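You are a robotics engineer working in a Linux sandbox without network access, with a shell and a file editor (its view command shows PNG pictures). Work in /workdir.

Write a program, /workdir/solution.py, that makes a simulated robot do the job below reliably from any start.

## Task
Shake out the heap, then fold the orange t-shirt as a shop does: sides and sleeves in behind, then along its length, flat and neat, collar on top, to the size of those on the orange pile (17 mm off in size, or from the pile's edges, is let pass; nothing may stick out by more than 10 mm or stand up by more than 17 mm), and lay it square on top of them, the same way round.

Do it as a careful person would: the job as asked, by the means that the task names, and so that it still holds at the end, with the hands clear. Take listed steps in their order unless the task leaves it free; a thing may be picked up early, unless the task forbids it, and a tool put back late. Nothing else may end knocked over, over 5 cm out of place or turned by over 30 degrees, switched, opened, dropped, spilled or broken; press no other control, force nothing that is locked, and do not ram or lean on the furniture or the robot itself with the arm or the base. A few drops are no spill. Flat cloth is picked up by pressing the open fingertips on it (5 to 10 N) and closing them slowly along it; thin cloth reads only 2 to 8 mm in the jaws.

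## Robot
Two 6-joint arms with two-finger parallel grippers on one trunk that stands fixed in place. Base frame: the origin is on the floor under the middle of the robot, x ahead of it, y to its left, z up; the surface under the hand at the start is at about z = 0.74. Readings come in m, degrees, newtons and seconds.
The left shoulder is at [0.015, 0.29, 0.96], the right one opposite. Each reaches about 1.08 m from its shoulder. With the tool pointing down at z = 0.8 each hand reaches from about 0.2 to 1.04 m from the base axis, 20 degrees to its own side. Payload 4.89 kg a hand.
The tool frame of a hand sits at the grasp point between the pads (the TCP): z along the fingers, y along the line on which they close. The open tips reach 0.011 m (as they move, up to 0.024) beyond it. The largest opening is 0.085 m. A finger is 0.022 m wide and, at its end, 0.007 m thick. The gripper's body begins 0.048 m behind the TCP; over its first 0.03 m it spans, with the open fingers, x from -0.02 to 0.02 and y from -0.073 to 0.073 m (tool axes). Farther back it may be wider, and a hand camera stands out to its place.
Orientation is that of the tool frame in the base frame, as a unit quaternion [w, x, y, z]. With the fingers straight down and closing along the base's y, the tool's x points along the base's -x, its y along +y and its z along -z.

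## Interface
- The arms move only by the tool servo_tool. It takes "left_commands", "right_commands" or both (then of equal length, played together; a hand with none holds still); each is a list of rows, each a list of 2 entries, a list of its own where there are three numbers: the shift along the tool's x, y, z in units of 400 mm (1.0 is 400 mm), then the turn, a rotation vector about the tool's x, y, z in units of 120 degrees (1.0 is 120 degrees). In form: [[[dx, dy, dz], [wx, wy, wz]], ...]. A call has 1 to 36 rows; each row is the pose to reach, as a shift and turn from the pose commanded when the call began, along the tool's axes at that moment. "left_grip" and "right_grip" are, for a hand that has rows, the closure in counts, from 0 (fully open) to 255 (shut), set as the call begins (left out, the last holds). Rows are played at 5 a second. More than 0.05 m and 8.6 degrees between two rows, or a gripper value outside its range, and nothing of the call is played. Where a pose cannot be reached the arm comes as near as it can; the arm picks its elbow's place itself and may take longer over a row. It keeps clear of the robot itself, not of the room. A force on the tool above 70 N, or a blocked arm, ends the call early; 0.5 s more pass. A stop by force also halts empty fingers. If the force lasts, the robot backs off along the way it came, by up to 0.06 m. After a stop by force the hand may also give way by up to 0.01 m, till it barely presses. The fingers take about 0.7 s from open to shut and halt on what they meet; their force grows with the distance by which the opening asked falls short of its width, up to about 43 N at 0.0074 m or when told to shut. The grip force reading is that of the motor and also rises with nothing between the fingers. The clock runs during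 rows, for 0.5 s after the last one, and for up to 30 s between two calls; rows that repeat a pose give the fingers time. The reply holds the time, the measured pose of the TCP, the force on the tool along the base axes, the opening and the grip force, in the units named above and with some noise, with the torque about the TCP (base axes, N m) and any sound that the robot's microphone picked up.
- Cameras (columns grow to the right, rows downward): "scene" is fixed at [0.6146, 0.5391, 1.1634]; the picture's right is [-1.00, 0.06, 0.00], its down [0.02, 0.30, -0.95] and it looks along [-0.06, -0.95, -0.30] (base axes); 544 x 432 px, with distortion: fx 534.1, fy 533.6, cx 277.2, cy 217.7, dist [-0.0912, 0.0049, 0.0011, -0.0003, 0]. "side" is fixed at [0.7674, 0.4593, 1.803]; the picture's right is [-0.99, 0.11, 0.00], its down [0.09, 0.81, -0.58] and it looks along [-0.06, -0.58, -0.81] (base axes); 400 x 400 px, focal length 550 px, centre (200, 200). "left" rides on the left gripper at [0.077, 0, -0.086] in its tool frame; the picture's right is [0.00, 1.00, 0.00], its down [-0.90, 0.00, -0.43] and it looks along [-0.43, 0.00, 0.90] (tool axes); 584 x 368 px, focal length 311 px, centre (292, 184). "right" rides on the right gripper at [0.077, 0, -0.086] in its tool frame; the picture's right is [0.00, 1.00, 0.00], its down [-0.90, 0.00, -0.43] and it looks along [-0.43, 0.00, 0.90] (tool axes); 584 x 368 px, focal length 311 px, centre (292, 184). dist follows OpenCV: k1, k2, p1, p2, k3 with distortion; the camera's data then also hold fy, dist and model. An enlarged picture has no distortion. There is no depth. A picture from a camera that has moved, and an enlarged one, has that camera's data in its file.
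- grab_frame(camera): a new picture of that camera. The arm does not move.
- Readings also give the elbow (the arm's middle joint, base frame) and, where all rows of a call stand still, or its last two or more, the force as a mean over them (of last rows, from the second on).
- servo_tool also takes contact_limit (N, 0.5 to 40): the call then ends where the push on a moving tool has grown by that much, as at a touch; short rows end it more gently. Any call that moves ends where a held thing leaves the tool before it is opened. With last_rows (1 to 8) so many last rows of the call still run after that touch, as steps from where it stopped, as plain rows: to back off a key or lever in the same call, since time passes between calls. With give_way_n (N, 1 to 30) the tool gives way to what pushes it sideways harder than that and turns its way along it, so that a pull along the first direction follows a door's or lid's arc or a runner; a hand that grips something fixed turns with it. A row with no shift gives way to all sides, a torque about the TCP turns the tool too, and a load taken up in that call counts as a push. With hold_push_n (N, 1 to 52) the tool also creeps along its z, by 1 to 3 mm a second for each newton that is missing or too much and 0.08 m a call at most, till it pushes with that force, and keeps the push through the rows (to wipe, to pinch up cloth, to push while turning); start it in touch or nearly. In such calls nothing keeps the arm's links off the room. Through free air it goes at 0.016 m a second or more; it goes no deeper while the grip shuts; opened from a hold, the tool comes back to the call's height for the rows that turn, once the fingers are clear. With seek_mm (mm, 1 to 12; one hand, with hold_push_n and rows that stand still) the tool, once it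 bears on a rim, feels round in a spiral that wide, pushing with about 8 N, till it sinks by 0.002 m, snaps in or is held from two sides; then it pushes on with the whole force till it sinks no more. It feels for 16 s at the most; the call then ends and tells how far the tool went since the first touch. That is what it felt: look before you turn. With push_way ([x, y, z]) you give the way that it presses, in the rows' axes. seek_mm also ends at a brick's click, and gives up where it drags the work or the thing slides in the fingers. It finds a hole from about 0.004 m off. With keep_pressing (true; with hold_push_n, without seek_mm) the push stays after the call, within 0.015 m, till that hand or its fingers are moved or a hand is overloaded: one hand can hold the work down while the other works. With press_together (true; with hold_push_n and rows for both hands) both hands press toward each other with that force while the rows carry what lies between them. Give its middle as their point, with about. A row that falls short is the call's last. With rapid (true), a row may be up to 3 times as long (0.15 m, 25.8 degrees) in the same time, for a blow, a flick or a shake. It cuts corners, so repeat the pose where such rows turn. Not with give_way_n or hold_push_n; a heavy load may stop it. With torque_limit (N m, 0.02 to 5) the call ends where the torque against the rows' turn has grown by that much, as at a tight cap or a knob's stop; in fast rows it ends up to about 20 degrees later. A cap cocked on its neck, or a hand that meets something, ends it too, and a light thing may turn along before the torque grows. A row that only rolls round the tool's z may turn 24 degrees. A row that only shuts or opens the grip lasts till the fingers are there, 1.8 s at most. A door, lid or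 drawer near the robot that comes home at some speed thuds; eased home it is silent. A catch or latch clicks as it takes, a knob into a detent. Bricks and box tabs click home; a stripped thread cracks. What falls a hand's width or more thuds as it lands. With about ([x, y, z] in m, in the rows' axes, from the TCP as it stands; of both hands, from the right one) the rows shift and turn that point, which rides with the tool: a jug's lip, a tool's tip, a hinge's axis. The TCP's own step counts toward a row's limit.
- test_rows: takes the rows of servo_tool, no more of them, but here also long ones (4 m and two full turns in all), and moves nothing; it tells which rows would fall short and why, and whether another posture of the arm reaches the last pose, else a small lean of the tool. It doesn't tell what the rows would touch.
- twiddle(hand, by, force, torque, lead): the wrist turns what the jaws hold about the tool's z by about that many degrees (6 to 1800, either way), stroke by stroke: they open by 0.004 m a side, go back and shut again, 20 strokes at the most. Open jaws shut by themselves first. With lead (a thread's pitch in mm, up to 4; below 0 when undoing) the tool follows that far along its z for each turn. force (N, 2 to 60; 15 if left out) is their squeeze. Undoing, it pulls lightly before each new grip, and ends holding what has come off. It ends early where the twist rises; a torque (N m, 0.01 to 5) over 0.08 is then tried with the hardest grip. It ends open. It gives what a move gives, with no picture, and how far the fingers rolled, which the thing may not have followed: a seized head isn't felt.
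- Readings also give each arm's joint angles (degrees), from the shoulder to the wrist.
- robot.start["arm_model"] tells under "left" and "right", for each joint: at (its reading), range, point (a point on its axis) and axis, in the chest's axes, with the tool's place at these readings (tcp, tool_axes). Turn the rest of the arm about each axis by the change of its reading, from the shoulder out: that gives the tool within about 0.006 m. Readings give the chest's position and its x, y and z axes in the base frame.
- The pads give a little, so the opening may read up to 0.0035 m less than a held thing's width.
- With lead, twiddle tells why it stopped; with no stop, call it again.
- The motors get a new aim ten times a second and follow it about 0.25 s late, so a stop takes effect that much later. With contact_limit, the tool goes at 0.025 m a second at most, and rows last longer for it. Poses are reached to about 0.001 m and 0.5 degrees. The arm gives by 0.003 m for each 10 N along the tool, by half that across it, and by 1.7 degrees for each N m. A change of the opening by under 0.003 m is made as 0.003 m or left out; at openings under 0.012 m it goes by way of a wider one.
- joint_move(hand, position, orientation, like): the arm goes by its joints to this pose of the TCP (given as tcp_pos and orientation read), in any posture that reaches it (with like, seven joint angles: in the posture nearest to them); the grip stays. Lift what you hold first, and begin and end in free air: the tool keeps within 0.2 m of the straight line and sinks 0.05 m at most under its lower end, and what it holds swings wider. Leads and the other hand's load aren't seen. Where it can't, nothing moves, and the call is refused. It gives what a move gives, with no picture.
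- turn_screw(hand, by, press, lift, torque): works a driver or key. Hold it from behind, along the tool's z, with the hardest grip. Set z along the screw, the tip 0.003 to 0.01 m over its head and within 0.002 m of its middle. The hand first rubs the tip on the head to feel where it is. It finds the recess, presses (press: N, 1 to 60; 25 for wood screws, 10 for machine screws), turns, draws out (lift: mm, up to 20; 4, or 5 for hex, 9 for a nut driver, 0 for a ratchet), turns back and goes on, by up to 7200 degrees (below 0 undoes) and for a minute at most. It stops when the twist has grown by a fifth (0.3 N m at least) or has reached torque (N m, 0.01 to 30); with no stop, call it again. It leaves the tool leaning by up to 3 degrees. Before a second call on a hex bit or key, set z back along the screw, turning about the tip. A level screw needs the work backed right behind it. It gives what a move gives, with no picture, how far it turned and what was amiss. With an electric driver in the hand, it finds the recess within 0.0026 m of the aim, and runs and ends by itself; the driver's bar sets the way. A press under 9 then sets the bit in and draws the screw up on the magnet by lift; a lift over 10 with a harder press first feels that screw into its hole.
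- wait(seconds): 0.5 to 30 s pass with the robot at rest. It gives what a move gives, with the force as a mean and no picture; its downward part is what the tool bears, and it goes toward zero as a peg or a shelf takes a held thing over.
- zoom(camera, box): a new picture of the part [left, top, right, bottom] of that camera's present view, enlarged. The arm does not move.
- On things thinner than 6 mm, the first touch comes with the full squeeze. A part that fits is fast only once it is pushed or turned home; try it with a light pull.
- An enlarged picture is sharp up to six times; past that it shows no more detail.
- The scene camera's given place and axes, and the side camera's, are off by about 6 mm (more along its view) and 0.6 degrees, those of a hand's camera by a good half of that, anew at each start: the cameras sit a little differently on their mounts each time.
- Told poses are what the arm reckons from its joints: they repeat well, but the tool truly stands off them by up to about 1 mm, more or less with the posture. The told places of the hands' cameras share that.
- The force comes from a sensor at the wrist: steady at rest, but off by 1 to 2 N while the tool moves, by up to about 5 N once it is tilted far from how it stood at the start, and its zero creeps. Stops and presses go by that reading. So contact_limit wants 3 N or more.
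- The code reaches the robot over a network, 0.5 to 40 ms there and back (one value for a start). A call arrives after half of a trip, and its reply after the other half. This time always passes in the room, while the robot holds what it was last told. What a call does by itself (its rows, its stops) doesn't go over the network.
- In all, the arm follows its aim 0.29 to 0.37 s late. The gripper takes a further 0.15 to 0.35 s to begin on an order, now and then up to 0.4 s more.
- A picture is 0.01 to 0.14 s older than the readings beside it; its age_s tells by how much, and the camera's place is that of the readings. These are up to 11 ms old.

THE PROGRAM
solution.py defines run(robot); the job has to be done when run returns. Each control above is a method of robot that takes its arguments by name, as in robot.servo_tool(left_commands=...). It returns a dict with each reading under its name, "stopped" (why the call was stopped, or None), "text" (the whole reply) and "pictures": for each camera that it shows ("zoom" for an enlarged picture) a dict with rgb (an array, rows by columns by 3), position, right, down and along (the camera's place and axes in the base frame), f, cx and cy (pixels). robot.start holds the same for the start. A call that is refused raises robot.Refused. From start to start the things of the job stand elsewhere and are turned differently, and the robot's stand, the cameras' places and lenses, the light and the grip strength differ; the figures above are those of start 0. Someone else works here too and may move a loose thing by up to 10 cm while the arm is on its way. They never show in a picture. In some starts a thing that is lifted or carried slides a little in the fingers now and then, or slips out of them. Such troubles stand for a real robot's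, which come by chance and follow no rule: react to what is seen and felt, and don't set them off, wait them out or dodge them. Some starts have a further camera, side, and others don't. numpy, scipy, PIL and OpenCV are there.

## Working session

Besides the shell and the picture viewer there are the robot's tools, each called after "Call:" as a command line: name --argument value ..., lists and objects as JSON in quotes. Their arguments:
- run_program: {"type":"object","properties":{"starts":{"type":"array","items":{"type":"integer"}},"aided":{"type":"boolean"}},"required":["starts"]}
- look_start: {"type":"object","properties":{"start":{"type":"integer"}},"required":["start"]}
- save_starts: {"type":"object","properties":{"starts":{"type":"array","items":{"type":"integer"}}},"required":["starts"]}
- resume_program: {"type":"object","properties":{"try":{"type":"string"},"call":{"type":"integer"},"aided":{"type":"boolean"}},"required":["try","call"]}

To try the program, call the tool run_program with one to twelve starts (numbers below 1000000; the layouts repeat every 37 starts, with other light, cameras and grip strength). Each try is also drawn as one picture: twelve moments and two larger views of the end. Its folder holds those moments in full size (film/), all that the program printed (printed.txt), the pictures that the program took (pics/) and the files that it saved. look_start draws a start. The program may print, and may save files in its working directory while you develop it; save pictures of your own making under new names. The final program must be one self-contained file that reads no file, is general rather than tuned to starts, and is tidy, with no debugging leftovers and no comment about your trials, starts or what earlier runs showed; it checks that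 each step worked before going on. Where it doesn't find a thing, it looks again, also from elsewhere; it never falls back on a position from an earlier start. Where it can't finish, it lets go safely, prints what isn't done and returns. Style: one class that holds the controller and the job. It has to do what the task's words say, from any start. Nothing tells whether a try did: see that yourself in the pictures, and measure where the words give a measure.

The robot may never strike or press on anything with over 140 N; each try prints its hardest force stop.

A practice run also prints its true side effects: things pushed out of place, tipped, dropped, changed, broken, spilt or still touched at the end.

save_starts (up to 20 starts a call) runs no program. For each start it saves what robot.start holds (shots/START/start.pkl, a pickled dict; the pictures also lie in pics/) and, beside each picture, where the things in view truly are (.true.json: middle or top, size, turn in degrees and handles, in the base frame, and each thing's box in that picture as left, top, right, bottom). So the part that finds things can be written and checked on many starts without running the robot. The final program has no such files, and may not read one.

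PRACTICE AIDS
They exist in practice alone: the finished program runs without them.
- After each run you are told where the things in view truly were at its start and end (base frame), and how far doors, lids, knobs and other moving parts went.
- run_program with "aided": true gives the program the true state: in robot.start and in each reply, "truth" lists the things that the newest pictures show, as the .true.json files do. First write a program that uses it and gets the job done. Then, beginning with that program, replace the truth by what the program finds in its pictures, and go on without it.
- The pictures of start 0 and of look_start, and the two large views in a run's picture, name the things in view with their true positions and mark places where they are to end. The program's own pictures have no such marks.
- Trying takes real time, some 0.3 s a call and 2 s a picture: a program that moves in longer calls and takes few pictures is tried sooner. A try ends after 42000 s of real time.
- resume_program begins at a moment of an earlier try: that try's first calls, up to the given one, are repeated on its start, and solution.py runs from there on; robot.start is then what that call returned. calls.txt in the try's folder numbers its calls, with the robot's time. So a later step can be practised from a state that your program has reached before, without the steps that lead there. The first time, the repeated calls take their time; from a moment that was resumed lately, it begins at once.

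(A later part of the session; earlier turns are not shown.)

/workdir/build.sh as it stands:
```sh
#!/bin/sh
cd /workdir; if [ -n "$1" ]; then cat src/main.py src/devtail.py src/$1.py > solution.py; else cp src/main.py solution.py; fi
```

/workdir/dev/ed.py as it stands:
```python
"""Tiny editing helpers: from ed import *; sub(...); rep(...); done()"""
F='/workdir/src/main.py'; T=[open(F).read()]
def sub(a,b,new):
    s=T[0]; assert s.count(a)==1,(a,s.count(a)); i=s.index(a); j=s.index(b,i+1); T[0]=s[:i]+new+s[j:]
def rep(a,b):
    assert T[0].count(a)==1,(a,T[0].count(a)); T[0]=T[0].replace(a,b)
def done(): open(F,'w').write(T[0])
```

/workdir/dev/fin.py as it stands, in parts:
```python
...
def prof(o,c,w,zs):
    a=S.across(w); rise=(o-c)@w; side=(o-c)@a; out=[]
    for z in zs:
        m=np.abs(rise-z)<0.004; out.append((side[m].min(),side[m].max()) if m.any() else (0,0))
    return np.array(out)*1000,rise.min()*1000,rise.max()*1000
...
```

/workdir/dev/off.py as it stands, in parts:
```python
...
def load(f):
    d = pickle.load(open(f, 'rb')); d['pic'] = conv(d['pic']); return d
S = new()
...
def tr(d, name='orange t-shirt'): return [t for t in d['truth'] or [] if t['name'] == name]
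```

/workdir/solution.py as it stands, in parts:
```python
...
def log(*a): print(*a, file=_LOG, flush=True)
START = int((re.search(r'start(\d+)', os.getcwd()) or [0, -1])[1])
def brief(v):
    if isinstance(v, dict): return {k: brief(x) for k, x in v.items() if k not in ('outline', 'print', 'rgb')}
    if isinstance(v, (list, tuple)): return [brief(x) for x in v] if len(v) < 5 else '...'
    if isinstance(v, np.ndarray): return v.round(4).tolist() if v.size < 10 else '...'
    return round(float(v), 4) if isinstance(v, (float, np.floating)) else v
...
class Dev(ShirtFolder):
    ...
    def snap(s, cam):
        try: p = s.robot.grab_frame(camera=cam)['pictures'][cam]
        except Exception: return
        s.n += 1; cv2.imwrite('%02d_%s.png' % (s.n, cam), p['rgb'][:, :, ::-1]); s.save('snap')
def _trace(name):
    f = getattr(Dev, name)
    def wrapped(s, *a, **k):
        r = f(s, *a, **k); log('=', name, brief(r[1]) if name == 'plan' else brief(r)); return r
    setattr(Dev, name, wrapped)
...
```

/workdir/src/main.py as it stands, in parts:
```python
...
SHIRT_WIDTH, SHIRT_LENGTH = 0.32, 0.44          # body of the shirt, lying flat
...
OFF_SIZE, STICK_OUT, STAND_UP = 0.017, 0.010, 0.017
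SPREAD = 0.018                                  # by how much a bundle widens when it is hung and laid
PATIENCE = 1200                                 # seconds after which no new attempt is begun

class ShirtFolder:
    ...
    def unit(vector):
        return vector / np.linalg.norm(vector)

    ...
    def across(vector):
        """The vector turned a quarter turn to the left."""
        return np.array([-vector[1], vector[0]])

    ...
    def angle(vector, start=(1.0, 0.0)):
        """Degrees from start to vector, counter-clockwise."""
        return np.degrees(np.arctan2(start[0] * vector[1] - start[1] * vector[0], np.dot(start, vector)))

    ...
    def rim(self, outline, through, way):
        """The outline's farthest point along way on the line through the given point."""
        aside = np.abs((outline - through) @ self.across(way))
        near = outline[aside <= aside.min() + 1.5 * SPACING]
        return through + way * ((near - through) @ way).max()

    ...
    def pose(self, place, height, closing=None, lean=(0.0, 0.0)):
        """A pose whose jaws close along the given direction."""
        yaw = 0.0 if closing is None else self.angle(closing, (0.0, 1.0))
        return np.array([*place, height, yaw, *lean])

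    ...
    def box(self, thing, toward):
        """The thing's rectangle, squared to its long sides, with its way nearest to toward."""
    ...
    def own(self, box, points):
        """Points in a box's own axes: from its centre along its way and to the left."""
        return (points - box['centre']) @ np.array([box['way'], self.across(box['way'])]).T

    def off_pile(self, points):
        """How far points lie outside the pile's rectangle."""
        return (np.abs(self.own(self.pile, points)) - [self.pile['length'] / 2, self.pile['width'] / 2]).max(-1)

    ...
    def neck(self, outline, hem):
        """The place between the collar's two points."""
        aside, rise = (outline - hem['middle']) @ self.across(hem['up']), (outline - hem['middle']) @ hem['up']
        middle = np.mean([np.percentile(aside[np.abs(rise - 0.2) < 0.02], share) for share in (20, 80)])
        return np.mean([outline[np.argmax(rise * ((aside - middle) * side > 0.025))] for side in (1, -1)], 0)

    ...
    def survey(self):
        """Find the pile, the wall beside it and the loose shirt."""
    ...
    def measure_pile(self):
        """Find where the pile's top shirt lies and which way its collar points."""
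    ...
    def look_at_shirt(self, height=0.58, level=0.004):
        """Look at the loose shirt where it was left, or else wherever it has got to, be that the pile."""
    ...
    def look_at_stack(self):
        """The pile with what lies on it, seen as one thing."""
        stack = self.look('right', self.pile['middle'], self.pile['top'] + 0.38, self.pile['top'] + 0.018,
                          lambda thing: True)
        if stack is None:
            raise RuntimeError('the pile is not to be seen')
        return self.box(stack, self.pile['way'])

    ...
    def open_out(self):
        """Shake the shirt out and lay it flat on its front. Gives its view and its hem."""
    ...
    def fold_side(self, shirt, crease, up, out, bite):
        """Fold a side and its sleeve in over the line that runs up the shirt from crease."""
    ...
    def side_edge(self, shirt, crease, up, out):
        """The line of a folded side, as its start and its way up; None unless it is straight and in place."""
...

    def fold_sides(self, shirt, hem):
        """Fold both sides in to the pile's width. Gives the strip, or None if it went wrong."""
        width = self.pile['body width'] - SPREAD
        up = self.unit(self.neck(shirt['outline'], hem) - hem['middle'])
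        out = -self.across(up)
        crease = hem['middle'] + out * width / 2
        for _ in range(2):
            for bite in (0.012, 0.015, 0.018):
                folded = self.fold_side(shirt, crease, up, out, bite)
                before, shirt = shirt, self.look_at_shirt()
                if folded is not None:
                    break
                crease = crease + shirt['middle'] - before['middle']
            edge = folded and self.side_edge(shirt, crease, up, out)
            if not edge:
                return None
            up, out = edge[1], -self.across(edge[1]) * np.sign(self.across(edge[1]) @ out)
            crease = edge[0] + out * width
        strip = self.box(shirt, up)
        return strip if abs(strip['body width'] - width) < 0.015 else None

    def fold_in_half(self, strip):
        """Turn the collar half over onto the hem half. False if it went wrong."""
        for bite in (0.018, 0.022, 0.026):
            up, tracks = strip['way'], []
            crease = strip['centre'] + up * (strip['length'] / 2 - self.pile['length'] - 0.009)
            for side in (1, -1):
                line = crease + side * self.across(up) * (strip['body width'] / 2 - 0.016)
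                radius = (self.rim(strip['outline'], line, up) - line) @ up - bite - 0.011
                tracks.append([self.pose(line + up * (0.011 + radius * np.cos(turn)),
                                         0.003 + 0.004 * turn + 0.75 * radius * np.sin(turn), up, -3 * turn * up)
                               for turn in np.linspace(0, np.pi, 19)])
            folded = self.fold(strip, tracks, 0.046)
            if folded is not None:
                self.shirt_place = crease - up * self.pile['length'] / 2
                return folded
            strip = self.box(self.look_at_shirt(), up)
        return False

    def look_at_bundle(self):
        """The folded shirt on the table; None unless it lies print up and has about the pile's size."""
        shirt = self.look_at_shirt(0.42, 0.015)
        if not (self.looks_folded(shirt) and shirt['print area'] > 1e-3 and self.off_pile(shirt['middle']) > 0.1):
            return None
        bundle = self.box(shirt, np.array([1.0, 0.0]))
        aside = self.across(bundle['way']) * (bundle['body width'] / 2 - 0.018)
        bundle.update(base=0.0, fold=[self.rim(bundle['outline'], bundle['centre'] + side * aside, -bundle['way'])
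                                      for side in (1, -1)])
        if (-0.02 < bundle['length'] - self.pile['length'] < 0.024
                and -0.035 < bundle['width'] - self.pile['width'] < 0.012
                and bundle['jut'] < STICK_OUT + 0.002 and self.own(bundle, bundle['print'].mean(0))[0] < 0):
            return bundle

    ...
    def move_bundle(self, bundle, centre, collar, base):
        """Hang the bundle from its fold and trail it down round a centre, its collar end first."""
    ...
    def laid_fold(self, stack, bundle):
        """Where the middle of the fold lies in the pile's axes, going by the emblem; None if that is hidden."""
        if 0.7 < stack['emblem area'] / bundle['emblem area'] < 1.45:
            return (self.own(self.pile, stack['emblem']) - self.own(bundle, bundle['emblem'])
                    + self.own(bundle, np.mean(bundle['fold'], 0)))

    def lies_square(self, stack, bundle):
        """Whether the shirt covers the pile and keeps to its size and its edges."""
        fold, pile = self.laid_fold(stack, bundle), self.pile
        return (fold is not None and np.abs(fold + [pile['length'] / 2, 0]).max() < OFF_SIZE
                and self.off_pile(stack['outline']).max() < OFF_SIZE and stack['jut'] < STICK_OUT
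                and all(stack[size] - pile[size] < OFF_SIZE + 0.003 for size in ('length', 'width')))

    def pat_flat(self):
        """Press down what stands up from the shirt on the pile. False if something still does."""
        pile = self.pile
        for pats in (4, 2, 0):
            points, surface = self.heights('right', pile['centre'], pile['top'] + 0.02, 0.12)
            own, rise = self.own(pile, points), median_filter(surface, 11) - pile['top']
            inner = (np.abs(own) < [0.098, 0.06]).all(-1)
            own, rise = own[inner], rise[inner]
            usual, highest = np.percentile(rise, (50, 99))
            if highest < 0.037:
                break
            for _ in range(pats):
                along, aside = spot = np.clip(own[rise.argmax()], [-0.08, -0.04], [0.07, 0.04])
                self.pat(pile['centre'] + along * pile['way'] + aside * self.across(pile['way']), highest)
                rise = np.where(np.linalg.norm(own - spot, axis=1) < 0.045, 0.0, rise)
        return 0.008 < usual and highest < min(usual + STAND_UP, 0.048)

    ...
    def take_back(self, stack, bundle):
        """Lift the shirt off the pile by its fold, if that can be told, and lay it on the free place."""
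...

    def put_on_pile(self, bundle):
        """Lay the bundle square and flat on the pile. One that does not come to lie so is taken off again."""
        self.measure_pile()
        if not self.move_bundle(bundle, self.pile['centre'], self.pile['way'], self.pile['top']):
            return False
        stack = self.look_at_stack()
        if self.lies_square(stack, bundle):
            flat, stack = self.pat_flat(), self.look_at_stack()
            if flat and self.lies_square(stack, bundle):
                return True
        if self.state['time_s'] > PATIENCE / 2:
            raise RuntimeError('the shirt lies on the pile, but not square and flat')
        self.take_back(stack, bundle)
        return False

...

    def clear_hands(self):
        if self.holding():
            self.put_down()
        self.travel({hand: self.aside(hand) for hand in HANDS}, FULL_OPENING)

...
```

View /tmp/a.png

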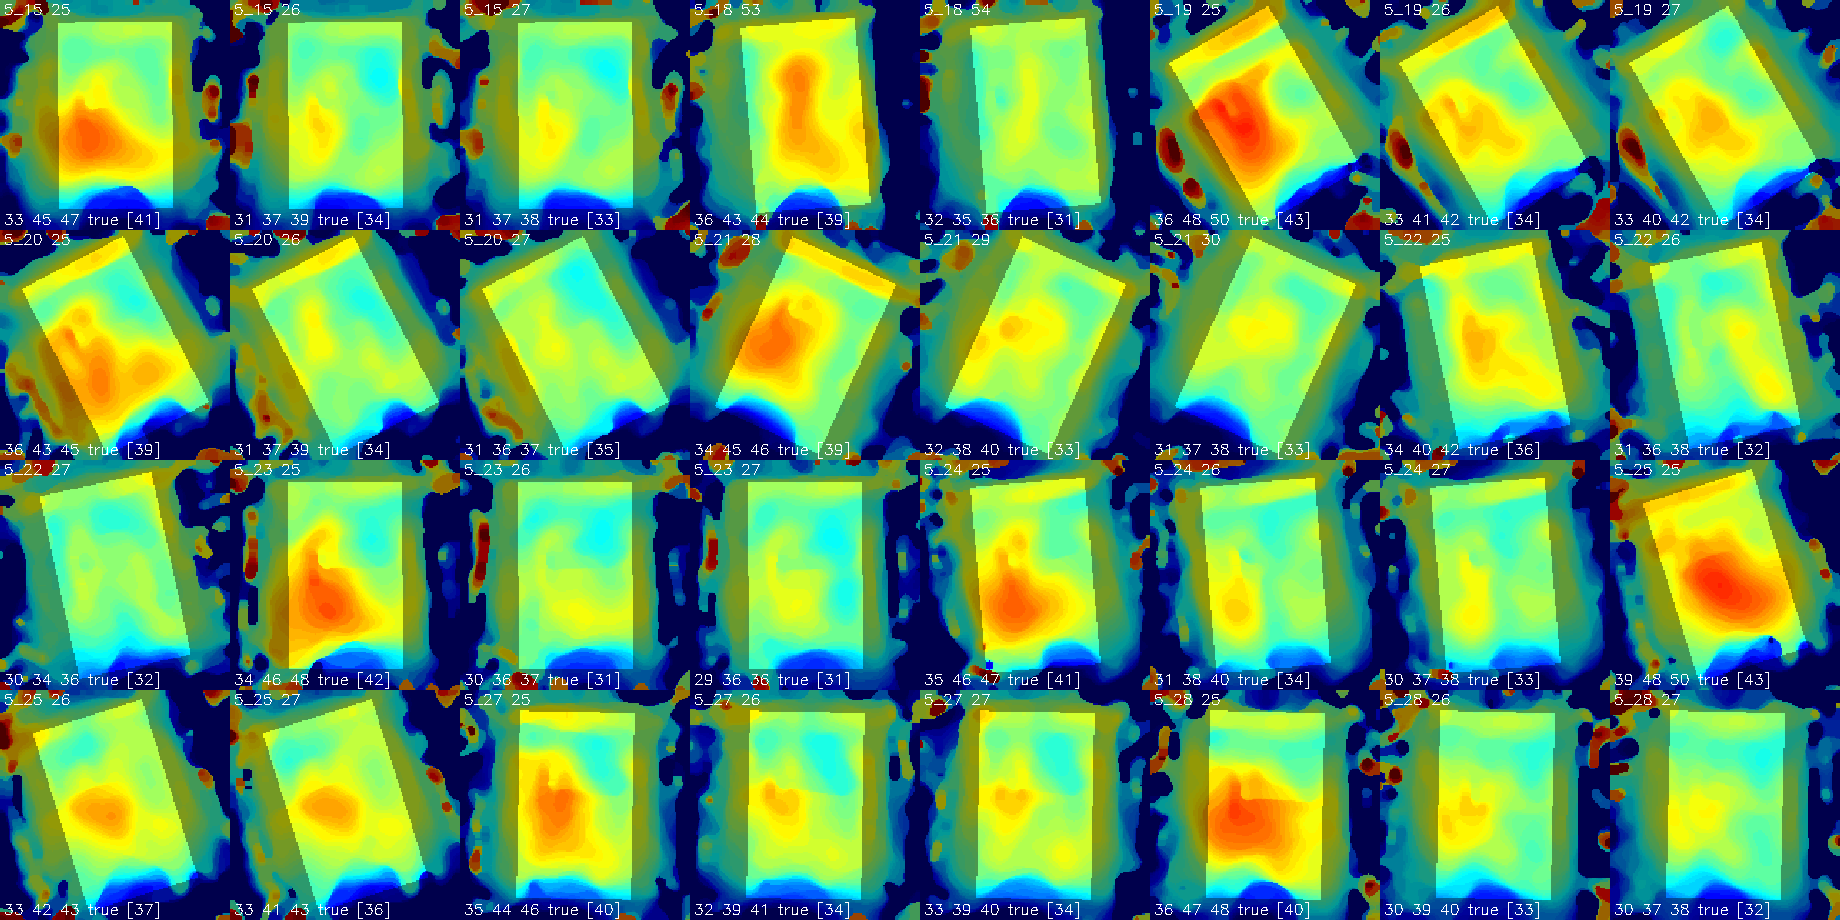

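```bash
cd /workdir; cat dev/fin.py | head -20; cat > dev/al.py <<'E'
import sys; sys.path.insert(0,'/workdir/dev')
from off import *
from fin import prof
import os
np.set_printoptions(linewidth=200)
for r in sorted(sum((glob.glob('/workdir/runs/'+g) for g in sys.argv[1].split(',')),[])):
    fs=sorted(glob.glob(r+'/*look_*.pkl'),key=lambda f:int(os.path.basename(f).split('_')[0]))
    for i,f in enumerate(fs):
        if 'lookatbundle' not in f or 'foldsides' not in fs[i-1]: continue
        d0=load(fs[i-1]); d=load(f); b=S.box(d0['thing'],np.array([1.,0])); w=b['way']
        e,_,_=prof(d0['thing']['outline'],b['centre'],w,[-.18,-.14,-.08,0,.08,.14,.17,.195])
        g,lo,hi=prof(d['thing']['outline'],b['centre'],w,[.01,.04,.08,.11,.14,.16,.18,.2])
        n=[t['neck'] for t in tr(d)]
        print(os.path.basename(r)[4:],os.path.basename(f)[:2],'strip mid',e.mean(1).round().astype(int),'w',np.diff(e).ravel().round().astype(int))
        print('        bundle mid',g.mean(1).round().astype(int),'w',np.diff(g).ravel().round().astype(int),'%.0f %.0f'%(lo,hi),'emblem',(S.own(b,d['thing']['emblem'])*1e3).round(),'neck',[(S.own(b,np.array(t['neck'][:2]))*1e3).round() for q in (d0,d) for t in tr(q)])
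E
python3 dev/al.py '015_*'
```

```text
import sys; sys.path.insert(0,'/workdir/dev')
from off import *
import os
def prof(o,c,w,zs):
    a=S.across(w); rise=(o-c)@w; side=(o-c)@a; out=[]
    for z in zs:
        m=np.abs(rise-z)<0.004; out.append((side[m].min(),side[m].max()) if m.any() else (0,0))
    return np.array(out)*1000,rise.min()*1000,rise.max()*1000
if __name__=='__main__':
  for r in sorted(sum((glob.glob('/workdir/runs/'+g) for g in sys.argv[1].split(',')),[])):
    fe=sorted(glob.glob(r+'/*look_<module>.pkl')); fs=sorted(glob.glob(r+'/*look_foldsides.pkl')); fh=sorted(glob.glob(r+'/*look_foldinhalf.pkl'))
    if not fe or not fh: continue
    st=S.box(load(fs[-1])['thing'],np.array([-1.,0])); p,_,_=prof(st['outline'],st['centre'],st['way'],[-.19,-.1,0,.06,.12,.16])
    b=S.box(load(fh[-1])['thing'],np.array([1.,0])); q,_,_=prof(b['outline'],b['centre'],b['way'],[-.09,-.04,0,.04,.07])
    d=load(fe[-1]); P=d['pile']; T=sorted(tr(d,'folded orange t-shirt'),key=lambda t:-t['centre'][2]); c,w=np.array(T[0]['centre'][:2]),S.heading(T[0]['yaw']+90)
    t=min(S.things(d['pic'],P['top']+0.012),key=lambda t:np.linalg.norm(t['middle']-c)); e,lo,hi=prof(t['outline'],c,w,[-.09,-.04,0,.04,.07])
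    print(os.path.basename(r)[:14].ljust(14),'strip',np.diff(p).ravel().round().astype(int),'bundle',np.diff(q).ravel().round().astype(int),'%.0f'%(b['length']*1000),'end',np.diff(e).ravel().round().astype(int),'%.0f'%(hi-lo),'| %.0f %.0f  %.0f %.0f'%(lo,hi,e.min(),e.max()))
start15 20 strip mid [-1 -1  1  0  0  0  1  0] w [155 155 152 156 156 155 154 155]
        bundle mid [ 3  3  2  1  1  1  2 -3] w [155 157 159 159 159 159 156 147] 6 235 emblem [110.  -8.] neck [array([-210.,    3.]), array([228.,  -6.])]
start17 20 strip mid [-1 -1  1  1  0 -1 -2 -1] w [162 161 157 161 163 160 156 152]
        bundle mid [ 5  5  5 -2  3  2  2 -1] w [157 167 168 179 161 158 153 155] 7 222 emblem [104.  -4.] neck [array([-208.,   -4.]), array([189.,  -7.])]
start17 42 strip mid [ 0 -1 -3 -1 -2 -1  0  0] w [161 159 157 159 159 154 148 144]
        bundle mid [-1  2  0 -8 -5 -2 -2  0] w [169 165 166 181 171 159 156 152] 3 228 emblem [107.   2.] neck [array([-211.,    1.]), array([221.,   0.])]
start18 20 strip mid [0 0 1 0 0 1 1 3] w [153 151 151 159 163 161 158 155]
        bundle mid [ 4  5  7 -4  7 11 12  2] w [165 164 163 187 164 155 152 136] 5 243 emblem [112.   5.] neck [array([-208.,    6.]), array([211.,   5.])]
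start18 48 strip mid [1 1 0 0 0 1 1 1] w [163 164 164 167 162 155 151 149]
        bundle mid [10 -1  6  2  2  0 -2 -1] w [147 171 178 167 163 160 158 155] 10 240 emblem [112.  -2.] neck [array([-209.,   14.]), array([224.,  10.])]
start19 20 strip mid [ 1  0  1 -1  0  1  1  2] w [156 155 156 160 165 163 159 155]
        bundle mid [-1 -1  0  2  2  4  7 -5] w [162 164 168 165 163 162 163 158] 3 229 emblem [101. -11.] neck [array([-210.,   -5.]), array([209., -14.])]
start20 20 strip mid [ 1  0  0 -1  0  1  2  4] w [156 158 157 166 169 168 165 162]
        bundle mid [0 1 0 2 3 3 4 5] w [165 168 173 170 167 165 162 156] 6 228 emblem [102. -13.] neck [array([-208.,   -7.]), array([215.,  -6.])]
start21 23 strip mid [ 0 -1  0  1 -1  0  0  1] w [158 158 156 156 160 161 160 158]
        bundle mid [ 2 -3 -1  0  2  1  1 -3] w [157 164 168 168 166 166 162 157] 4 208 emblem [ 97. -11.] neck [array([-210.,   -4.]), array([171.,  -5.])]
start22 20 strip mid [ 0  0 -1 -1  0  3 -1 -3] w [163 164 160 158 160 153 154 156]
        bundle mid [ 4 -3 -2 -4 -7 -8 -8  2] w [145 162 163 166 168 170 172 161] 10 232 emblem [103.  -5.] neck [array([-208.,   13.]), array([221.,  15.])]
start23 20 strip mid [1 0 0 0 0 2 2 4] w [151 152 154 158 162 158 157 154]
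        bundle mid [-70  -2  -3  -3  -3  -1   2  -1] w [ 21 170 170 171 172 169 162 146] 13 243 emblem [118.  -7.] neck [array([-210.,   -1.]), array([234.,  -3.])]
start24 20 strip mid [ 1  1  0 -1  0  1  2  2] w [160 162 160 162 162 162 159 159]
        bundle mid [-2 -2 -2 -1  1  1  0  2] w [163 163 166 166 162 159 160 151] 4 214 emblem [98. -9.] neck [array([-206.,    4.]), array([182.,   1.])]
start25 20 strip mid [-1  0  0 -1  0 -1 -1  0] w [156 156 153 160 164 163 161 160]
        bundle mid [-5 -4 -3 -3 -3 -3 -2 -8] w [163 163 168 168 166 166 167 156] 1 223 emblem [ 96. -13.] neck [array([-211.,   -7.]), array([210.,  -9.])]
start27 20 strip mid [ 2 -1 -1 -2 -1  2  3  6] w [150 153 156 160 162 162 157 149]
        bundle mid [ 1  2  0  2  1  2  2 -6] w [158 162 166 166 163 157 155 148] 7 216 emblem [105.  -5.] neck [array([-205.,   -0.]), array([183.,  -7.])]
start28 20 strip mid [-2  1  2  1  0  1  4  4] w [160 161 156 155 157 153 146 145]
        bundle mid [49 -5 -2  0  1  3  5  4] w [ 44 166 166 166 164 162 162 150] 12 248 emblem [122.  -1.] neck [array([-210.,   10.]), array([231.,  18.])]
```

```bash
cd /workdir; cat > dev/hc.py <<'E'
import sys; sys.path.insert(0,'/workdir/dev')
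from off import *
from fin import prof
import os
np.set_printoptions(linewidth=200)
def pts(d,c,w):
    t=tr(d)[0]; P=np.array(t['own_corners']+[t['neck']])[:,:2]; return ((P-c)@np.array([w,S.across(w)]).T*1e3).round().astype(int)
for r in sorted(sum((glob.glob('/workdir/runs/'+g) for g in sys.argv[1].split(',')),[])):
    fs=sorted(glob.glob(r+'/*look_*.pkl'),key=lambda f:int(os.path.basename(f).split('_')[0]))
    if 'putonpile' not in fs[-1]: continue
    i=max(k for k,f in enumerate(fs) if 'lookatbundle' in f)
    d0,d1,d2,d3=map(load,(fs[i-1],fs[i],fs[i+2],fs[-1])); b=S.box(d0['thing'],np.array([1.,0])); P=d3['pile']
    print(os.path.basename(r)[4:],'pile way %.0f'%S.angle(P['way']),P['centre'].round(2))
    for n,d,c,w in (('strip',d0,b['centre'],b['way']),('bundle',d1,b['centre'],b['way']),('laid',d2,P['centre'],P['way']),('end',d3,P['centre'],P['way'])):
        q=pts(d,c,w); print('   %-7s'%n,'hem',q[:2,1],'at',q[:2,0],'cuffs',q[2:4,1],'at',q[2:4,0],'neck',q[4],end=' ')
        if n in('laid','end'):
            e,lo,hi=prof(d['thing']['outline'],c,w,[-.1,-.05,0,.04,.06,.07,.08,.09]); print(e[:,0].round().astype(int),e[:,1].round().astype(int),end='')
        print()
E
python3 dev/hc.py '015_*'
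```

```text
start15 pile way 1 [ 0.51 -0.4 ]
   strip   hem [ 19 -28] at [212 205] cuffs [-30   3] at [-87 -83] neck [-210    3] 
   bundle  hem [  6 -23] at [188 179] cuffs [-57  -2] at [106 109] neck [228  -6] 
   laid    hem [ 23 -35] at [67 67] cuffs [-70  -7] at [3 9] neck [103   4] [-82 -85 -91 -97 -98 -97 -96 -95] [82 84 89 91 92 92 92 91]
   end     hem [ 24 -33] at [70 71] cuffs [-70  -4] at [3 7] neck [108   5] [-81 -84 -90 -94 -95 -95 -95 -94] [82 85 89 90 92 91 91 91]
start18 pile way 5 [ 0.41 -0.26]
   strip   hem [ 15 -10] at [209 207] cuffs [-10  43] at [ -93 -112] neck [-209   14] 
   bundle  hem [  5 -13] at [190 192] cuffs [-32  92] at [126  90] neck [224  10] 
   laid    hem [ 13 -24] at [81 72] cuffs [-19  63] at [18  6] neck [101  -7] [ -91  -94 -101 -104 -106 -107 -107 -106] [75 84 85 85 86 86 84 72]
   end     hem [ 13 -24] at [81 72] cuffs [-21  64] at [17  5] neck [103  -8] [ -91  -94 -101 -104 -107 -108 -108 -106] [75 83 85 85 86 86 84 71]
start19 pile way 30 [ 0.55 -0.4 ]
   strip   hem [ 22 -21] at [216 204] cuffs [-26  17] at [-99 -90] neck [-210   -5] 
   bundle  hem [ 19 -10] at [197 187] cuffs [-66  15] at [ 88 102] neck [209 -14] 
   laid    hem [39 -5] at [78 75] cuffs [-68  -6] at [-1 -2] neck [88 -1] [-78 -82 -84 -86 -84 -86 -87 -85] [ 83  92 100 103 104 103  90  89]
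   end     hem [39 -5] at [78 75] cuffs [-69  -5] at [ 1 -1] neck [88 -2] [-77 -82 -84 -83 -84 -86 -86 -84] [ 82  92 100 103 104 103  88  87]
start20 pile way 28 [ 0.49 -0.43]
   strip   hem [ 30 -28] at [215 210] cuffs [-34  -2] at [-107  -86] neck [-208   -7] 
   bundle  hem [ 27 -20] at [197 194] cuffs [-72   0] at [ 94 104] neck [215  -6] 
   laid    hem [ 18 -25] at [63 73] cuffs [-78  -3] at [-6  1] neck [89 -7] [-81 -84 -89 -92 -92 -91 -90 -89] [85 89 91 92 93 92 90 85]
   end     hem [ 14 -24] at [65 81] cuffs [-78  -3] at [-5  1] neck [92 -7] [-80 -84 -89 -91 -91 -89 -88 -89] [84 89 92 92 93 91 88 84]
start21 pile way -25 [ 0.43 -0.37]
   strip   hem [ 15 -52] at [215 194] cuffs [-33  18] at [-87 -82] neck [-210   -4] 
   bundle  hem [ 19 -35] at [198 178] cuffs [-59  12] at [78 85] neck [171  -5] 
   laid    hem [ 26 -37] at [87 77] cuffs [-62   9] at [-22  -7] neck [90 -7] [-81 -90 -94 -93 -96 -97 -97 -95] [85 86 92 92 92 92 93 84]
   end     hem [ 26 -39] at [88 81] cuffs [-64  10] at [-21  -8] neck [ 95 -10] [ -81  -92  -96  -98 -100 -100 -100  -98] [83 86 92 93 92 93 93 80]
start22 pile way 12 [ 0.38 -0.39]
   strip   hem [ 18 -31] at [212 206] cuffs [-25  21] at [-101  -74] neck [-208   13] 
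   bundle  hem [ 13 -44] at [198 189] cuffs [-83  55] at [116  83] neck [221  15] 
   laid    hem [ 23 -52] at [81 71] cuffs [-52  39] at [ 32 -19] neck [99 11] [-89 -90 -95 -95 -96 -94 -93 -93] [76 84 86 90 93 95 95 95]
   end     hem [ 21 -52] at [84 72] cuffs [-54  39] at [ 33 -17] neck [103   8] [-89 -91 -95 -95 -96 -95 -95 -94] [76 84 85 86 89 91 92 92]
start23 pile way 0 [ 0.46 -0.4 ]
   strip   hem [ 33 -42] at [211 207] cuffs [-32   3] at [-95 -84] neck [-210   -1] 
   bundle  hem [ 11 -48] at [196 188] cuffs [-77  -3] at [109 114] neck [234  -3] 
   laid    hem [  5 -45] at [64 62] cuffs [-72  -6] at [15 -2] neck [102   1] [-84 -85 -86 -88 -86 -84 -84 -83] [85 84 87 89 88 87 84 83]
   end     hem [  6 -46] at [70 70] cuffs [-74  -7] at [17  0] neck [111   4] [-84 -85 -87 -87 -86 -84 -84 -81] [85 83 87 88 88 88 85 85]
start24 pile way 5 [ 0.36 -0.35]
   strip   hem [ 18 -44] at [216 198] cuffs [-34  46] at [-95 -85] neck [-206    4] 
   bundle  hem [ 12 -33] at [197 177] cuffs [-64  47] at [94 83] neck [182   1] 
   laid    hem [ 37 -13] at [79 84] cuffs [-64  47] at [14 -8] neck [97 18] [-80 -86 -85 -84 -84 -84 -84 -74] [81 87 95 98 98 98 98 97]
   end     hem [ 37 -12] at [80 87] cuffs [-67  47] at [16 -8] neck [103  17] [-82 -86 -86 -84 -84 -84 -84 -77] [81 87 95 98 97 97 97 95]
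start25 pile way 17 [ 0.49 -0.37]
   strip   hem [ 25 -33] at [209 206] cuffs [-10  14] at [-90 -96] neck [-211   -7] 
   bundle  hem [ 22 -34] at [197 192] cuffs [-31  11] at [ 96 103] neck [210  -9] 
   laid    hem [ 14 -35] at [82 69] cuffs [-34  11] at [-5  0] neck [85 -8] [-81 -87 -94 -96 -94 -93 -91 -89] [76 85 86 86 86 87 84 77]
   end     hem [ 17 -36] at [85 69] cuffs [-34  14] at [-5  1] neck [89 -9] [-80 -88 -94 -96 -94 -93 -92 -89] [77 85 86 88 88 87 85 79]
start27 pile way -1 [ 0.45 -0.36]
   strip   hem [ 22 -30] at [214 209] cuffs [-23  12] at [-90 -86] neck [-205    0] 
   bundle  hem [ 11 -29] at [196 192] cuffs [-59   2] at [ 96 109] neck [183  -7] 
   laid    hem [ 30 -31] at [78 77] cuffs [-49   3] at [-14   1] neck [ 99 -10] [-80 -84 -85 -86 -88 -89 -90 -88] [85 88 96 96 98 99 85 83]
   end     hem [ 30 -31] at [79 79] cuffs [-54   2] at [-9  1] neck [101 -12] [-81 -84 -86 -88 -90 -91 -92 -90] [84 89 96 96 98 99 85 81]
start28 pile way -1 [ 0.46 -0.39]
   strip   hem [  8 -34] at [211 200] cuffs [-26  33] at [ -84 -103] neck [-210   10] 
   bundle  hem [ 14 -19] at [196 183] cuffs [-59  33] at [125  94] neck [231  18] 
   laid    hem [  4 -31] at [69 64] cuffs [-67  26] at [17  2] neck [105   6] [ -80  -86  -92  -96 -101 -103 -104 -104] [81 85 89 87 86 86 85 84]
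   end     hem [  5 -32] at [73 68] cuffs [-68  29] at [18  2] neck [112   3] [ -80  -86  -92  -97 -103 -105 -106 -106] [82 85 89 87 86 85 83 82]
```

```bash
cd /workdir; cat > /tmp/p.py <<'E'
import sys; sys.path.insert(0,'/workdir/dev')
from off import *
import os
for r in sorted(sum((glob.glob('/workdir/runs/'+g) for g in ('015_*','016_*','013_*')),[])):
    fs=sorted(glob.glob(r+'/*look_putonpile.pkl'),key=lambda f:int(os.path.basename(f).split('_')[0]))
    for f in fs[-2:]:
        d=load(f); t=d['thing']; P=d['pile']
        if abs(t['height']-P['top']-0.018)>1e-6: continue
        along,aside=S.own(P,t['outline']).T; o=[]
        for s in (-1,1):
            o.append('max %3.0f (%+3.0f) step'%((s*aside).max()*1e3,((s*aside).max()-P['width']/2)*1e3)+''.join(' %3.0f'%(((s*aside).max()-(s*aside)[along>along.max()-k].max())*1e3) for k in (0.018,0.022,0.026)))
        print(os.path.basename(r),os.path.basename(f)[:2],*o,sep=' | ')
E
python3 /tmp/p.py
```

```text
015_start15 | 24 | max  98 ( +6) step   6   5   4 | max  92 ( +1) step   4   2   2
015_start15 | 28 | max  95 ( +4) step   5   3   2 | max  92 ( -0) step   6   3   2
015_start18 | 52 | max 107 (+15) step  18   3   1 | max  86 ( -6) step  15  15  15
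015_start18 | 55 | max 108 (+16) step  23   8   3 | max  86 ( -6) step  16  16  16
015_start19 | 24 | max  87 ( -6) step   0   0   0 | max 104 (+12) step  15  14  14
015_start19 | 28 | max  86 ( -6) step   4   1   0 | max 104 (+12) step  17  17  16
015_start20 | 24 | max  93 ( +0) step   3   3   3 | max  93 ( +1) step   9   7   5
015_start20 | 28 | max  92 ( -0) step   3   3   3 | max  93 ( +1) step  14   9   7
015_start21 | 27 | max  97 ( +5) step  32   6   2 | max  93 ( +1) step  12  11   9
015_start21 | 31 | max 100 ( +8) step  15   6   2 | max  93 ( +1) step  15  14  13
015_start22 | 24 | max  96 ( +4) step   6   5   4 | max  95 ( +3) step   3   1   1
015_start22 | 28 | max  96 ( +4) step   7   5   4 | max  92 ( -0) step   5   2   1
015_start23 | 24 | max  88 ( -4) step   6   6   5 | max  89 ( -3) step   9   7   7
015_start23 | 28 | max  88 ( -4) step  10   8   8 | max  88 ( -4) step   5   4   4
015_start24 | 24 | max  86 ( -5) step  13  12  12 | max  98 ( +6) step  16   6   2
015_start24 | 28 | max  86 ( -5) step  12  11  10 | max  98 ( +6) step  22  13   5
015_start25 | 24 | max  97 ( +5) step   7   6   5 | max  87 ( -6) step   6   3   1
015_start25 | 28 | max  98 ( +5) step   7   6   6 | max  88 ( -4) step   6   4   2
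015_start27 | 24 | max  90 ( -3) step  17   8   3 | max  99 ( +6) step  18  17  16
015_start27 | 28 | max  92 ( -0) step  20  11   4 | max  99 ( +6) step  19  18  18
015_start28 | 24 | max 104 (+12) step  19  10   4 | max  89 ( -3) step   9   7   7
015_start28 | 28 | max 106 (+14) step  22  13   6 | max  89 ( -4) step  11  10   9
016_start33 | 26 | max  92 ( +1) step   8   4   2 | max 108 (+16) step  14  12  11
016_start33 | 30 | max  91 ( -0) step   5   3   2 | max 108 (+17) step  13  12  11
016_start34 | 26 | max  84 ( -8) step   9   7   6 | max  87 ( -6) step  27  18  13
016_start34 | 30 | max  87 ( -5) step   7   6   5 | max  87 ( -6) step  25  16  11
016_start35 | 26 | max  97 ( +5) step  19  18  18 | max  88 ( -3) step  11  10  10
016_start35 | 30 | max  97 ( +5) step  17  17  17 | max  88 ( -3) step  18  18  17
016_start36 | 26 | max  98 ( +6) step  20  20  19 | max  93 ( +1) step  14  13  12
016_start54 | 26 | max  89 ( -3) step  13  11  10 | max  86 ( -6) step  21  14  11
016_start54 | 30 | max  87 ( -5) step  11  10  10 | max  86 ( -6) step  15  10   8
016_start55 | 26 | max  85 ( -7) step  11   4   2 | max  88 ( -4) step  12   9   6
016_start55 | 30 | max  87 ( -5) step  10   3   2 | max  87 ( -6) step  16  11   7
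```

```bash
cd /workdir; cat > /tmp/e.py <<'E'
import sys; sys.path.insert(0,'/workdir/dev')
from ed import *
rep("""SPREAD = 0.018                                  # by how much a bundle widens when it is hung and laid
""","""SPREAD = 0.016                                  # by how much a bundle widens when it is hung and laid
TAPER = 0.009                                   # the hem is folded so much narrower, to stay hidden
""")
sub("    def fold_sides(self, shirt, hem):","    def look_at_bundle(self):",'''    def fold_sides(self, shirt, hem):
        """Fold both sides in to the pile's width. Gives the strip, or None if it went wrong."""
        width = self.pile['body width'] - SPREAD
        start, up = hem['middle'], self.unit(self.neck(shirt['outline'], hem) - hem['middle'])
        for side, share in ((-1, 0.5), (1, 1.0)):
            up = self.unit(up + side * self.across(up) * share * TAPER / SHIRT_LENGTH)
            out = side * self.across(up)
            crease = start + out * share * (width - TAPER)
            for bite in (0.012, 0.015, 0.018):
                folded = self.fold_side(shirt, crease, up, out, bite)
                before, shirt = shirt, self.look_at_shirt()
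                if folded is not None:
                    break
                crease = crease + shirt['middle'] - before['middle']
            edge = folded and self.side_edge(shirt, crease, up, out)
            if not edge:
                return None
            start, up = edge
        strip = self.box(shirt, up)
        return strip if abs(strip['body width'] - width + TAPER) < 0.015 else None

    def waist(self, strip, along):
        """The strip's middle and its width at a distance up from its centre."""
        near = strip['outline'][np.abs(self.own(strip, strip['outline'])[:, 0] - along) < 0.015]
        left, right = (near[self.own(strip, near)[:, 1] * side > 0].mean(0) for side in (1, -1))
        return (left + right) / 2, np.linalg.norm(left - right)

    def fold_in_half(self, strip):
        """Turn the collar half over onto the hem half, low enough to keep the sleeves in. False if it fails."""
        for bite in (0.018, 0.022, 0.026):
            (hem, _), (chest, width) = (self.waist(strip, side * (strip['length'] / 2 - 0.045)) for side in (-1, 1))
            up, tracks = self.unit(chest - hem), []
            crease = chest + up * (0.045 - self.pile['length'] - 0.009)
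            for side in (1, -1):
                line = crease + side * self.across(up) * (width / 2 - 0.016)
                radius = (self.rim(strip['outline'], line, up) - line) @ up - bite - 0.011
                tracks.append([self.pose(line + up * (0.011 + radius * np.cos(turn)),
                                         0.003 + 0.004 * turn + ARCH * radius * np.sin(turn), up, -3 * turn * up)
                               for turn in np.linspace(0, np.pi, 19)])
            folded = self.fold(strip, tracks, 0.046)
            if folded is not None:
                self.shirt_place = crease - up * self.pile['length'] / 2
                return folded
            strip = self.box(self.look_at_shirt(), up)
        return False

''')
rep("PATIENCE = 1200 ","ARCH = 0.45\nPATIENCE = 1100 ")
sub("    def lies_square(self, stack, bundle):","    def pat_flat(self):",'''    def sticks_out(self, stack):
        """How far anything but the pile juts from the laid shirt's sides or shows beside its shoulders."""
        along, aside = self.own(self.pile, stack['outline']).T
        shoulders = along > along.max() - 0.028
        return max([stack['jut']] + [reach.max() - reach[shoulders].max() for reach in (aside, -aside)
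                                     if reach.max() > self.pile['width'] / 2 - 0.002])

    def lies_square(self, stack, bundle):
        """Whether the shirt covers the pile and keeps to its size and its edges."""
        fold, pile = self.laid_fold(stack, bundle), self.pile
        return (fold is not None and np.abs(fold + [pile['length'] / 2, 0]).max() < OFF_SIZE
                and self.off_pile(stack['outline']).max() < OFF_SIZE and self.sticks_out(stack) < STICK_OUT
                and all(stack[size] - pile[size] < OFF_SIZE + 0.003 for size in ('length', 'width')))

''')
sub("    def put_on_pile(self, bundle):","    def clear_hands(self):",'''    def put_on_pile(self):
        """Lay the folded shirt on the pile. Gives the bundle as it lay before, or None if it is not laid."""
        for _ in range(3):
            bundle = self.look_at_bundle()
            if bundle is None:
                break
            self.measure_pile()
            if self.move_bundle(bundle, self.pile['centre'], self.pile['way'], self.pile['top']):
                return bundle

    def finish(self, bundle):
        """Pat the laid shirt flat. One that does not come to lie square and flat is taken off again."""
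        stack = self.look_at_stack()
        if self.lies_square(stack, bundle):
            flat, stack = self.pat_flat(), self.look_at_stack()
            if flat and self.lies_square(stack, bundle):
                return True
        if self.state['time_s'] > 0.6 * PATIENCE:
            raise RuntimeError('the shirt lies on the pile, but not square and flat')
        self.take_back(stack, bundle)
        return False

    # ------------------------------------------------------------------ the job

    def job(self):
        """Fold the shirt and lay it on the pile; after a step that went wrong it is shaken out anew."""
        self.survey()
        while self.state['time_s'] < PATIENCE:
            strip = self.fold_sides(*self.open_out())
            bundle = strip and self.fold_in_half(strip) and self.put_on_pile()
            if bundle and self.finish(bundle):
                return
        raise RuntimeError('the shirt is not folded and laid on the pile')

''')
done()
E
python3 /tmp/e.py; git -C /workdir status 2>/dev/null | head -1; sed -n '/def drop/,/def render/p' dev/sim.py
```

```text
    def drop(s):
        a = np.array(list(s.grabbed.values())); b = np.array([s.tip(h)[:2] for h in s.grabbed]); mid = b.mean(0)
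        if len(a) == 1:
            R = s.P['right'][1][:2, 1]; way = S.unit(R); a = np.array([a[0], a[0] + s.R0]); b = np.array([b[0], b[0] + S.unit(R)]); mid = b[0]
            s.cloth = rigid(a, b)(s.cloth); s.cloth = s.cloth - 2 * np.outer((s.cloth - mid) @ way, way); s.front = ~s.front; s.cloth = s.cloth - 0.017 * S.unit(s.cloth.mean(0) - mid); s.level = 0.06 if np.linalg.norm(s.cloth.mean(0) - s.pc) < 0.1 else 0.015; return
        way = S.across(S.unit(b[0] - b[1])); way *= np.sign(way @ (mid - (s.trail[-8]['left'] + s.trail[-8]['right'])[:2] / 2))
        if 'shake_out' in s.who:
            A = np.array([way, S.across(way)]); s.cloth = (np.c_[np.where(SH[:, 0] > .31, .62 - SH[:, 0], SH[:, 0]), SH[:, 1]] - [.32, 0]) @ A + mid; s.white = PR.copy(); s.front = SH[:, 0] > .28
        elif 'hang_by_hem' in s.who:
            A = np.array([-way, S.across(way)]); s.cloth = (SH - [.012, 0]) @ A + mid; s.white = PR.copy(); s.front = PR & False
        elif 'fold' in s.who:
            out = S.unit((a - b).mean(0)); s.cloth = s.cloth + 0.024 * out * ('fold_side' not in s.who); m = (a + b).mean(0) / 2 - 0.0075 * out * ('fold_side' in s.who) - 0.011 * out * ('fold_side' not in s.who); r = (s.cloth - m) @ out
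            keep = (0 if 'fold_side' in s.who else 0.0)
            s.cloth = np.where((r > 0)[:, None], s.cloth - 2 * r[:, None] * out, s.cloth) if 'fold_side' in s.who else np.where((r > 0.011)[:, None], s.cloth - (2 * r[:, None] - 0.022) * out, s.cloth)
            if 'fold_side' not in s.who: s.front = r > 0.011; s.level = 0.015
        else:
            s.cloth = rigid(a, b)(s.cloth); s.cloth = s.cloth - 2 * np.outer((s.cloth - mid) @ way, way); s.front = ~s.front; s.cloth = s.cloth - 0.017 * S.unit(s.cloth.mean(0) - mid); s.level = 0.055 if np.linalg.norm(s.cloth.mean(0) - s.pc) < 0.1 else 0.015
    def render(s, hand, box=None):
```

```bash
cd /workdir; python3 - <<'E'
s=open('dev/sim.py').read()
s=s.replace("s.cloth = s.cloth - 2 * np.outer((s.cloth - mid) @ way, way); s.front = ~s.front; ","")
s=s.replace("s.cloth = s.cloth + 0.024 * out * ('fold_side' not in s.who); ","")
open('dev/sim.py','w').write(s)
E
sed -i 's/np.array(\[-1.,0\])/np.array([1.,0])/' dev/sq.py
OMP_NUM_THREADS=1 timeout 550 python3 dev/sim.py 1 2 5 6 7 8 9 10 11 12 14 26 17
```

```text
L1 ok t=184 calls=160 pics=57 cpu=28 ext [-0.112 -0.083] [0.113 0.085] cal {'left': [0.07, 0.02], 'right': [0.01, -0.02]} lay hands 2 room 61 leans [[24, 24, 24, 24, 24, 24, 24], [14, 14, 14, 14, 14, 14, 14]]
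L2 ok t=182 calls=160 pics=57 cpu=26 ext [-0.112 -0.085] [0.112 0.082] cal {'left': [-0.07, 0.03], 'right': [-0.06, -0.03]}
   tight 123 fold_in_half>fold>let_go [0.102 0.005 0.046 0.243] [0.79 0.21 0.89] [0.79 0.07 0.89] lay hands 2 room 43 leans [[23, 23, 23, 23, 23, 23, 23], [13, 13, 12, 13, 13, 13, 13]]
L5 ok t=184 calls=162 pics=58 cpu=20 ext [-0.112 -0.086] [0.112 0.082] cal {'left': [-0.04, -0.02], 'right': [-0.0, 0.03]} lay hands 2 room 15 leans [[24, 24, 24, 25, 24, 24, 24], [14, 14, 14, 27, 21, 14, 14]]
L6 ok t=181 calls=156 pics=55 cpu=25 ext [-0.111 -0.087] [0.116 0.086] cal {'left': [-0.39, -0.0], 'right': [-0.28, 0.02]} lay hands 2 room 49 leans [[24, 24, 24, 41, 24, 24, 24], [14, 14, 14, 23, 14, 14, 14]]
L7 ok t=189 calls=160 pics=57 cpu=24 ext [-0.111 -0.085] [0.113 0.082] cal {'left': [-0.06, 0.02], 'right': [-0.01, -0.0]} lay hands 2 room 39 leans [[23, 23, 23, 50, 27, 23, 23], [13, 13, 13, 13, 13, 13, 13]]
L8 ok t=187 calls=159 pics=56 cpu=19 ext [-0.113 -0.084] [0.111 0.084] cal {'left': [-0.08, 0.0], 'right': [-0.14, 0.05]} lay hands 1  leans [[0, 0, 0, 0, 0, 0, 0]]
L9 ok t=187 calls=162 pics=58 cpu=24 ext [-0.112 -0.086] [0.112 0.082] cal {'left': [-0.21, 0.0], 'right': [-0.16, -0.02]} lay hands 2 room 19 leans [[24, 24, 24, 25, 24, 24, 24], [14, 14, 14, 14, 14, 15, 15]]
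L10 ok t=184 calls=162 pics=58 cpu=24 ext [-0.112 -0.084] [0.111 0.083] cal {'left': [-0.03, 0.02], 'right': [-0.07, 0.07]} lay hands 2 room 20 leans [[24, 24, 24, 25, 24, 24, 24], [14, 14, 14, 14, 14, 17, 19]]
L11 ok t=191 calls=172 pics=63 cpu=39 ext [-0.111 -0.081] [0.113 0.087] cal {'left': [0.13, 0.03], 'right': [0.14, 0.01]} lay hands 2 room 38 leans [[23, 23, 23, 23, 23, 23, 23], [13, 13, 13, 13, 15, 17, 17]]
L12 ok t=187 calls=160 pics=57 cpu=30 ext [-0.111 -0.082] [0.113 0.086] cal {'left': [0.11, 0.01], 'right': [0.16, 0.01]}
   tight 27 open_out>shake_out>pinch [0.008 0.091 0.035 0.205] [ 0.7  -0.23  0.82] [ 0.87 -0.35  0.82] lay hands 2 room 43 leans [[24, 24, 24, 42, 24, 24, 24], [14, 14, 14, 14, 14, 14, 14]]
L14 ok t=192 calls=174 pics=64 cpu=25 ext [-0.11  -0.087] [0.114 0.083] cal {'left': [-0.23, -0.03], 'right': [-0.11, 0.14]} lay hands 2 room 22 leans [[24, 24, 24, 37, 25, 24, 24], [14, 14, 14, 33, 27, 21, 19]]
L26 ok t=188 calls=160 pics=57 cpu=20 ext [-0.111 -0.083] [0.113 0.087] cal {'left': [0.24, -0.02], 'right': [0.23, -0.04]} lay hands 2 room 20 leans [[25, 25, 25, 31, 27, 33, 39], [11, 11, 11, 13, 12, 5, 2]]
L17 ok t=185 calls=160 pics=57 cpu=23 ext [-0.112 -0.085] [0.112 0.082] cal {'left': [-0.1, -0.01], 'right': [-0.13, 0.01]} lay hands 2 room 46 leans [[23, 23, 23, 28, 23, 23, 23], [14, 14, 14, 14, 14, 14, 14]]
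```

```bash
cd /workdir; cat > src/x6.py <<'E'
PATIENCE = 380
ARCH = {39: 0.36, 44: 0.36, 48: 0.36, 42: 0.57, 46: 0.57, 49: 0.57}.get(START, ARCH)
_trace('sticks_out')
class X(Dev):
    opened = 0
    def open_out(s):
        s.opened += 1
        if s.opened > 1: raise RuntimeError('DEV: second pass')
        return super().open_out()
    def carry(s, *w, **k):
        if k.get('speed') == 0.025: s.snap('scene')
        return super().carry(*w, **k)
def run(robot):
    s = X(robot); s.run(); log('pile', brief(s.pile), brief(s.camera_turn)); s.snap('scene')
E
./build.sh x6; python3 -c "import ast;ast.parse(open('solution.py').read())"; cp src/main.py src/main_017.py; sed -i "s/glob.glob(r+'\/\*look_putonpile.pkl')/glob.glob(r+'\/*look_putonpile.pkl')+glob.glob(r+'\/*look_finish.pkl')/" dev/ends4.py; sed -i "s/if 'putonpile' not in fs\[-1\]: continue/if not any('finish' in f or 'putonpile' in f for f in fs[-1:]): continue/" dev/hc.py
```

```text
(no output)
```

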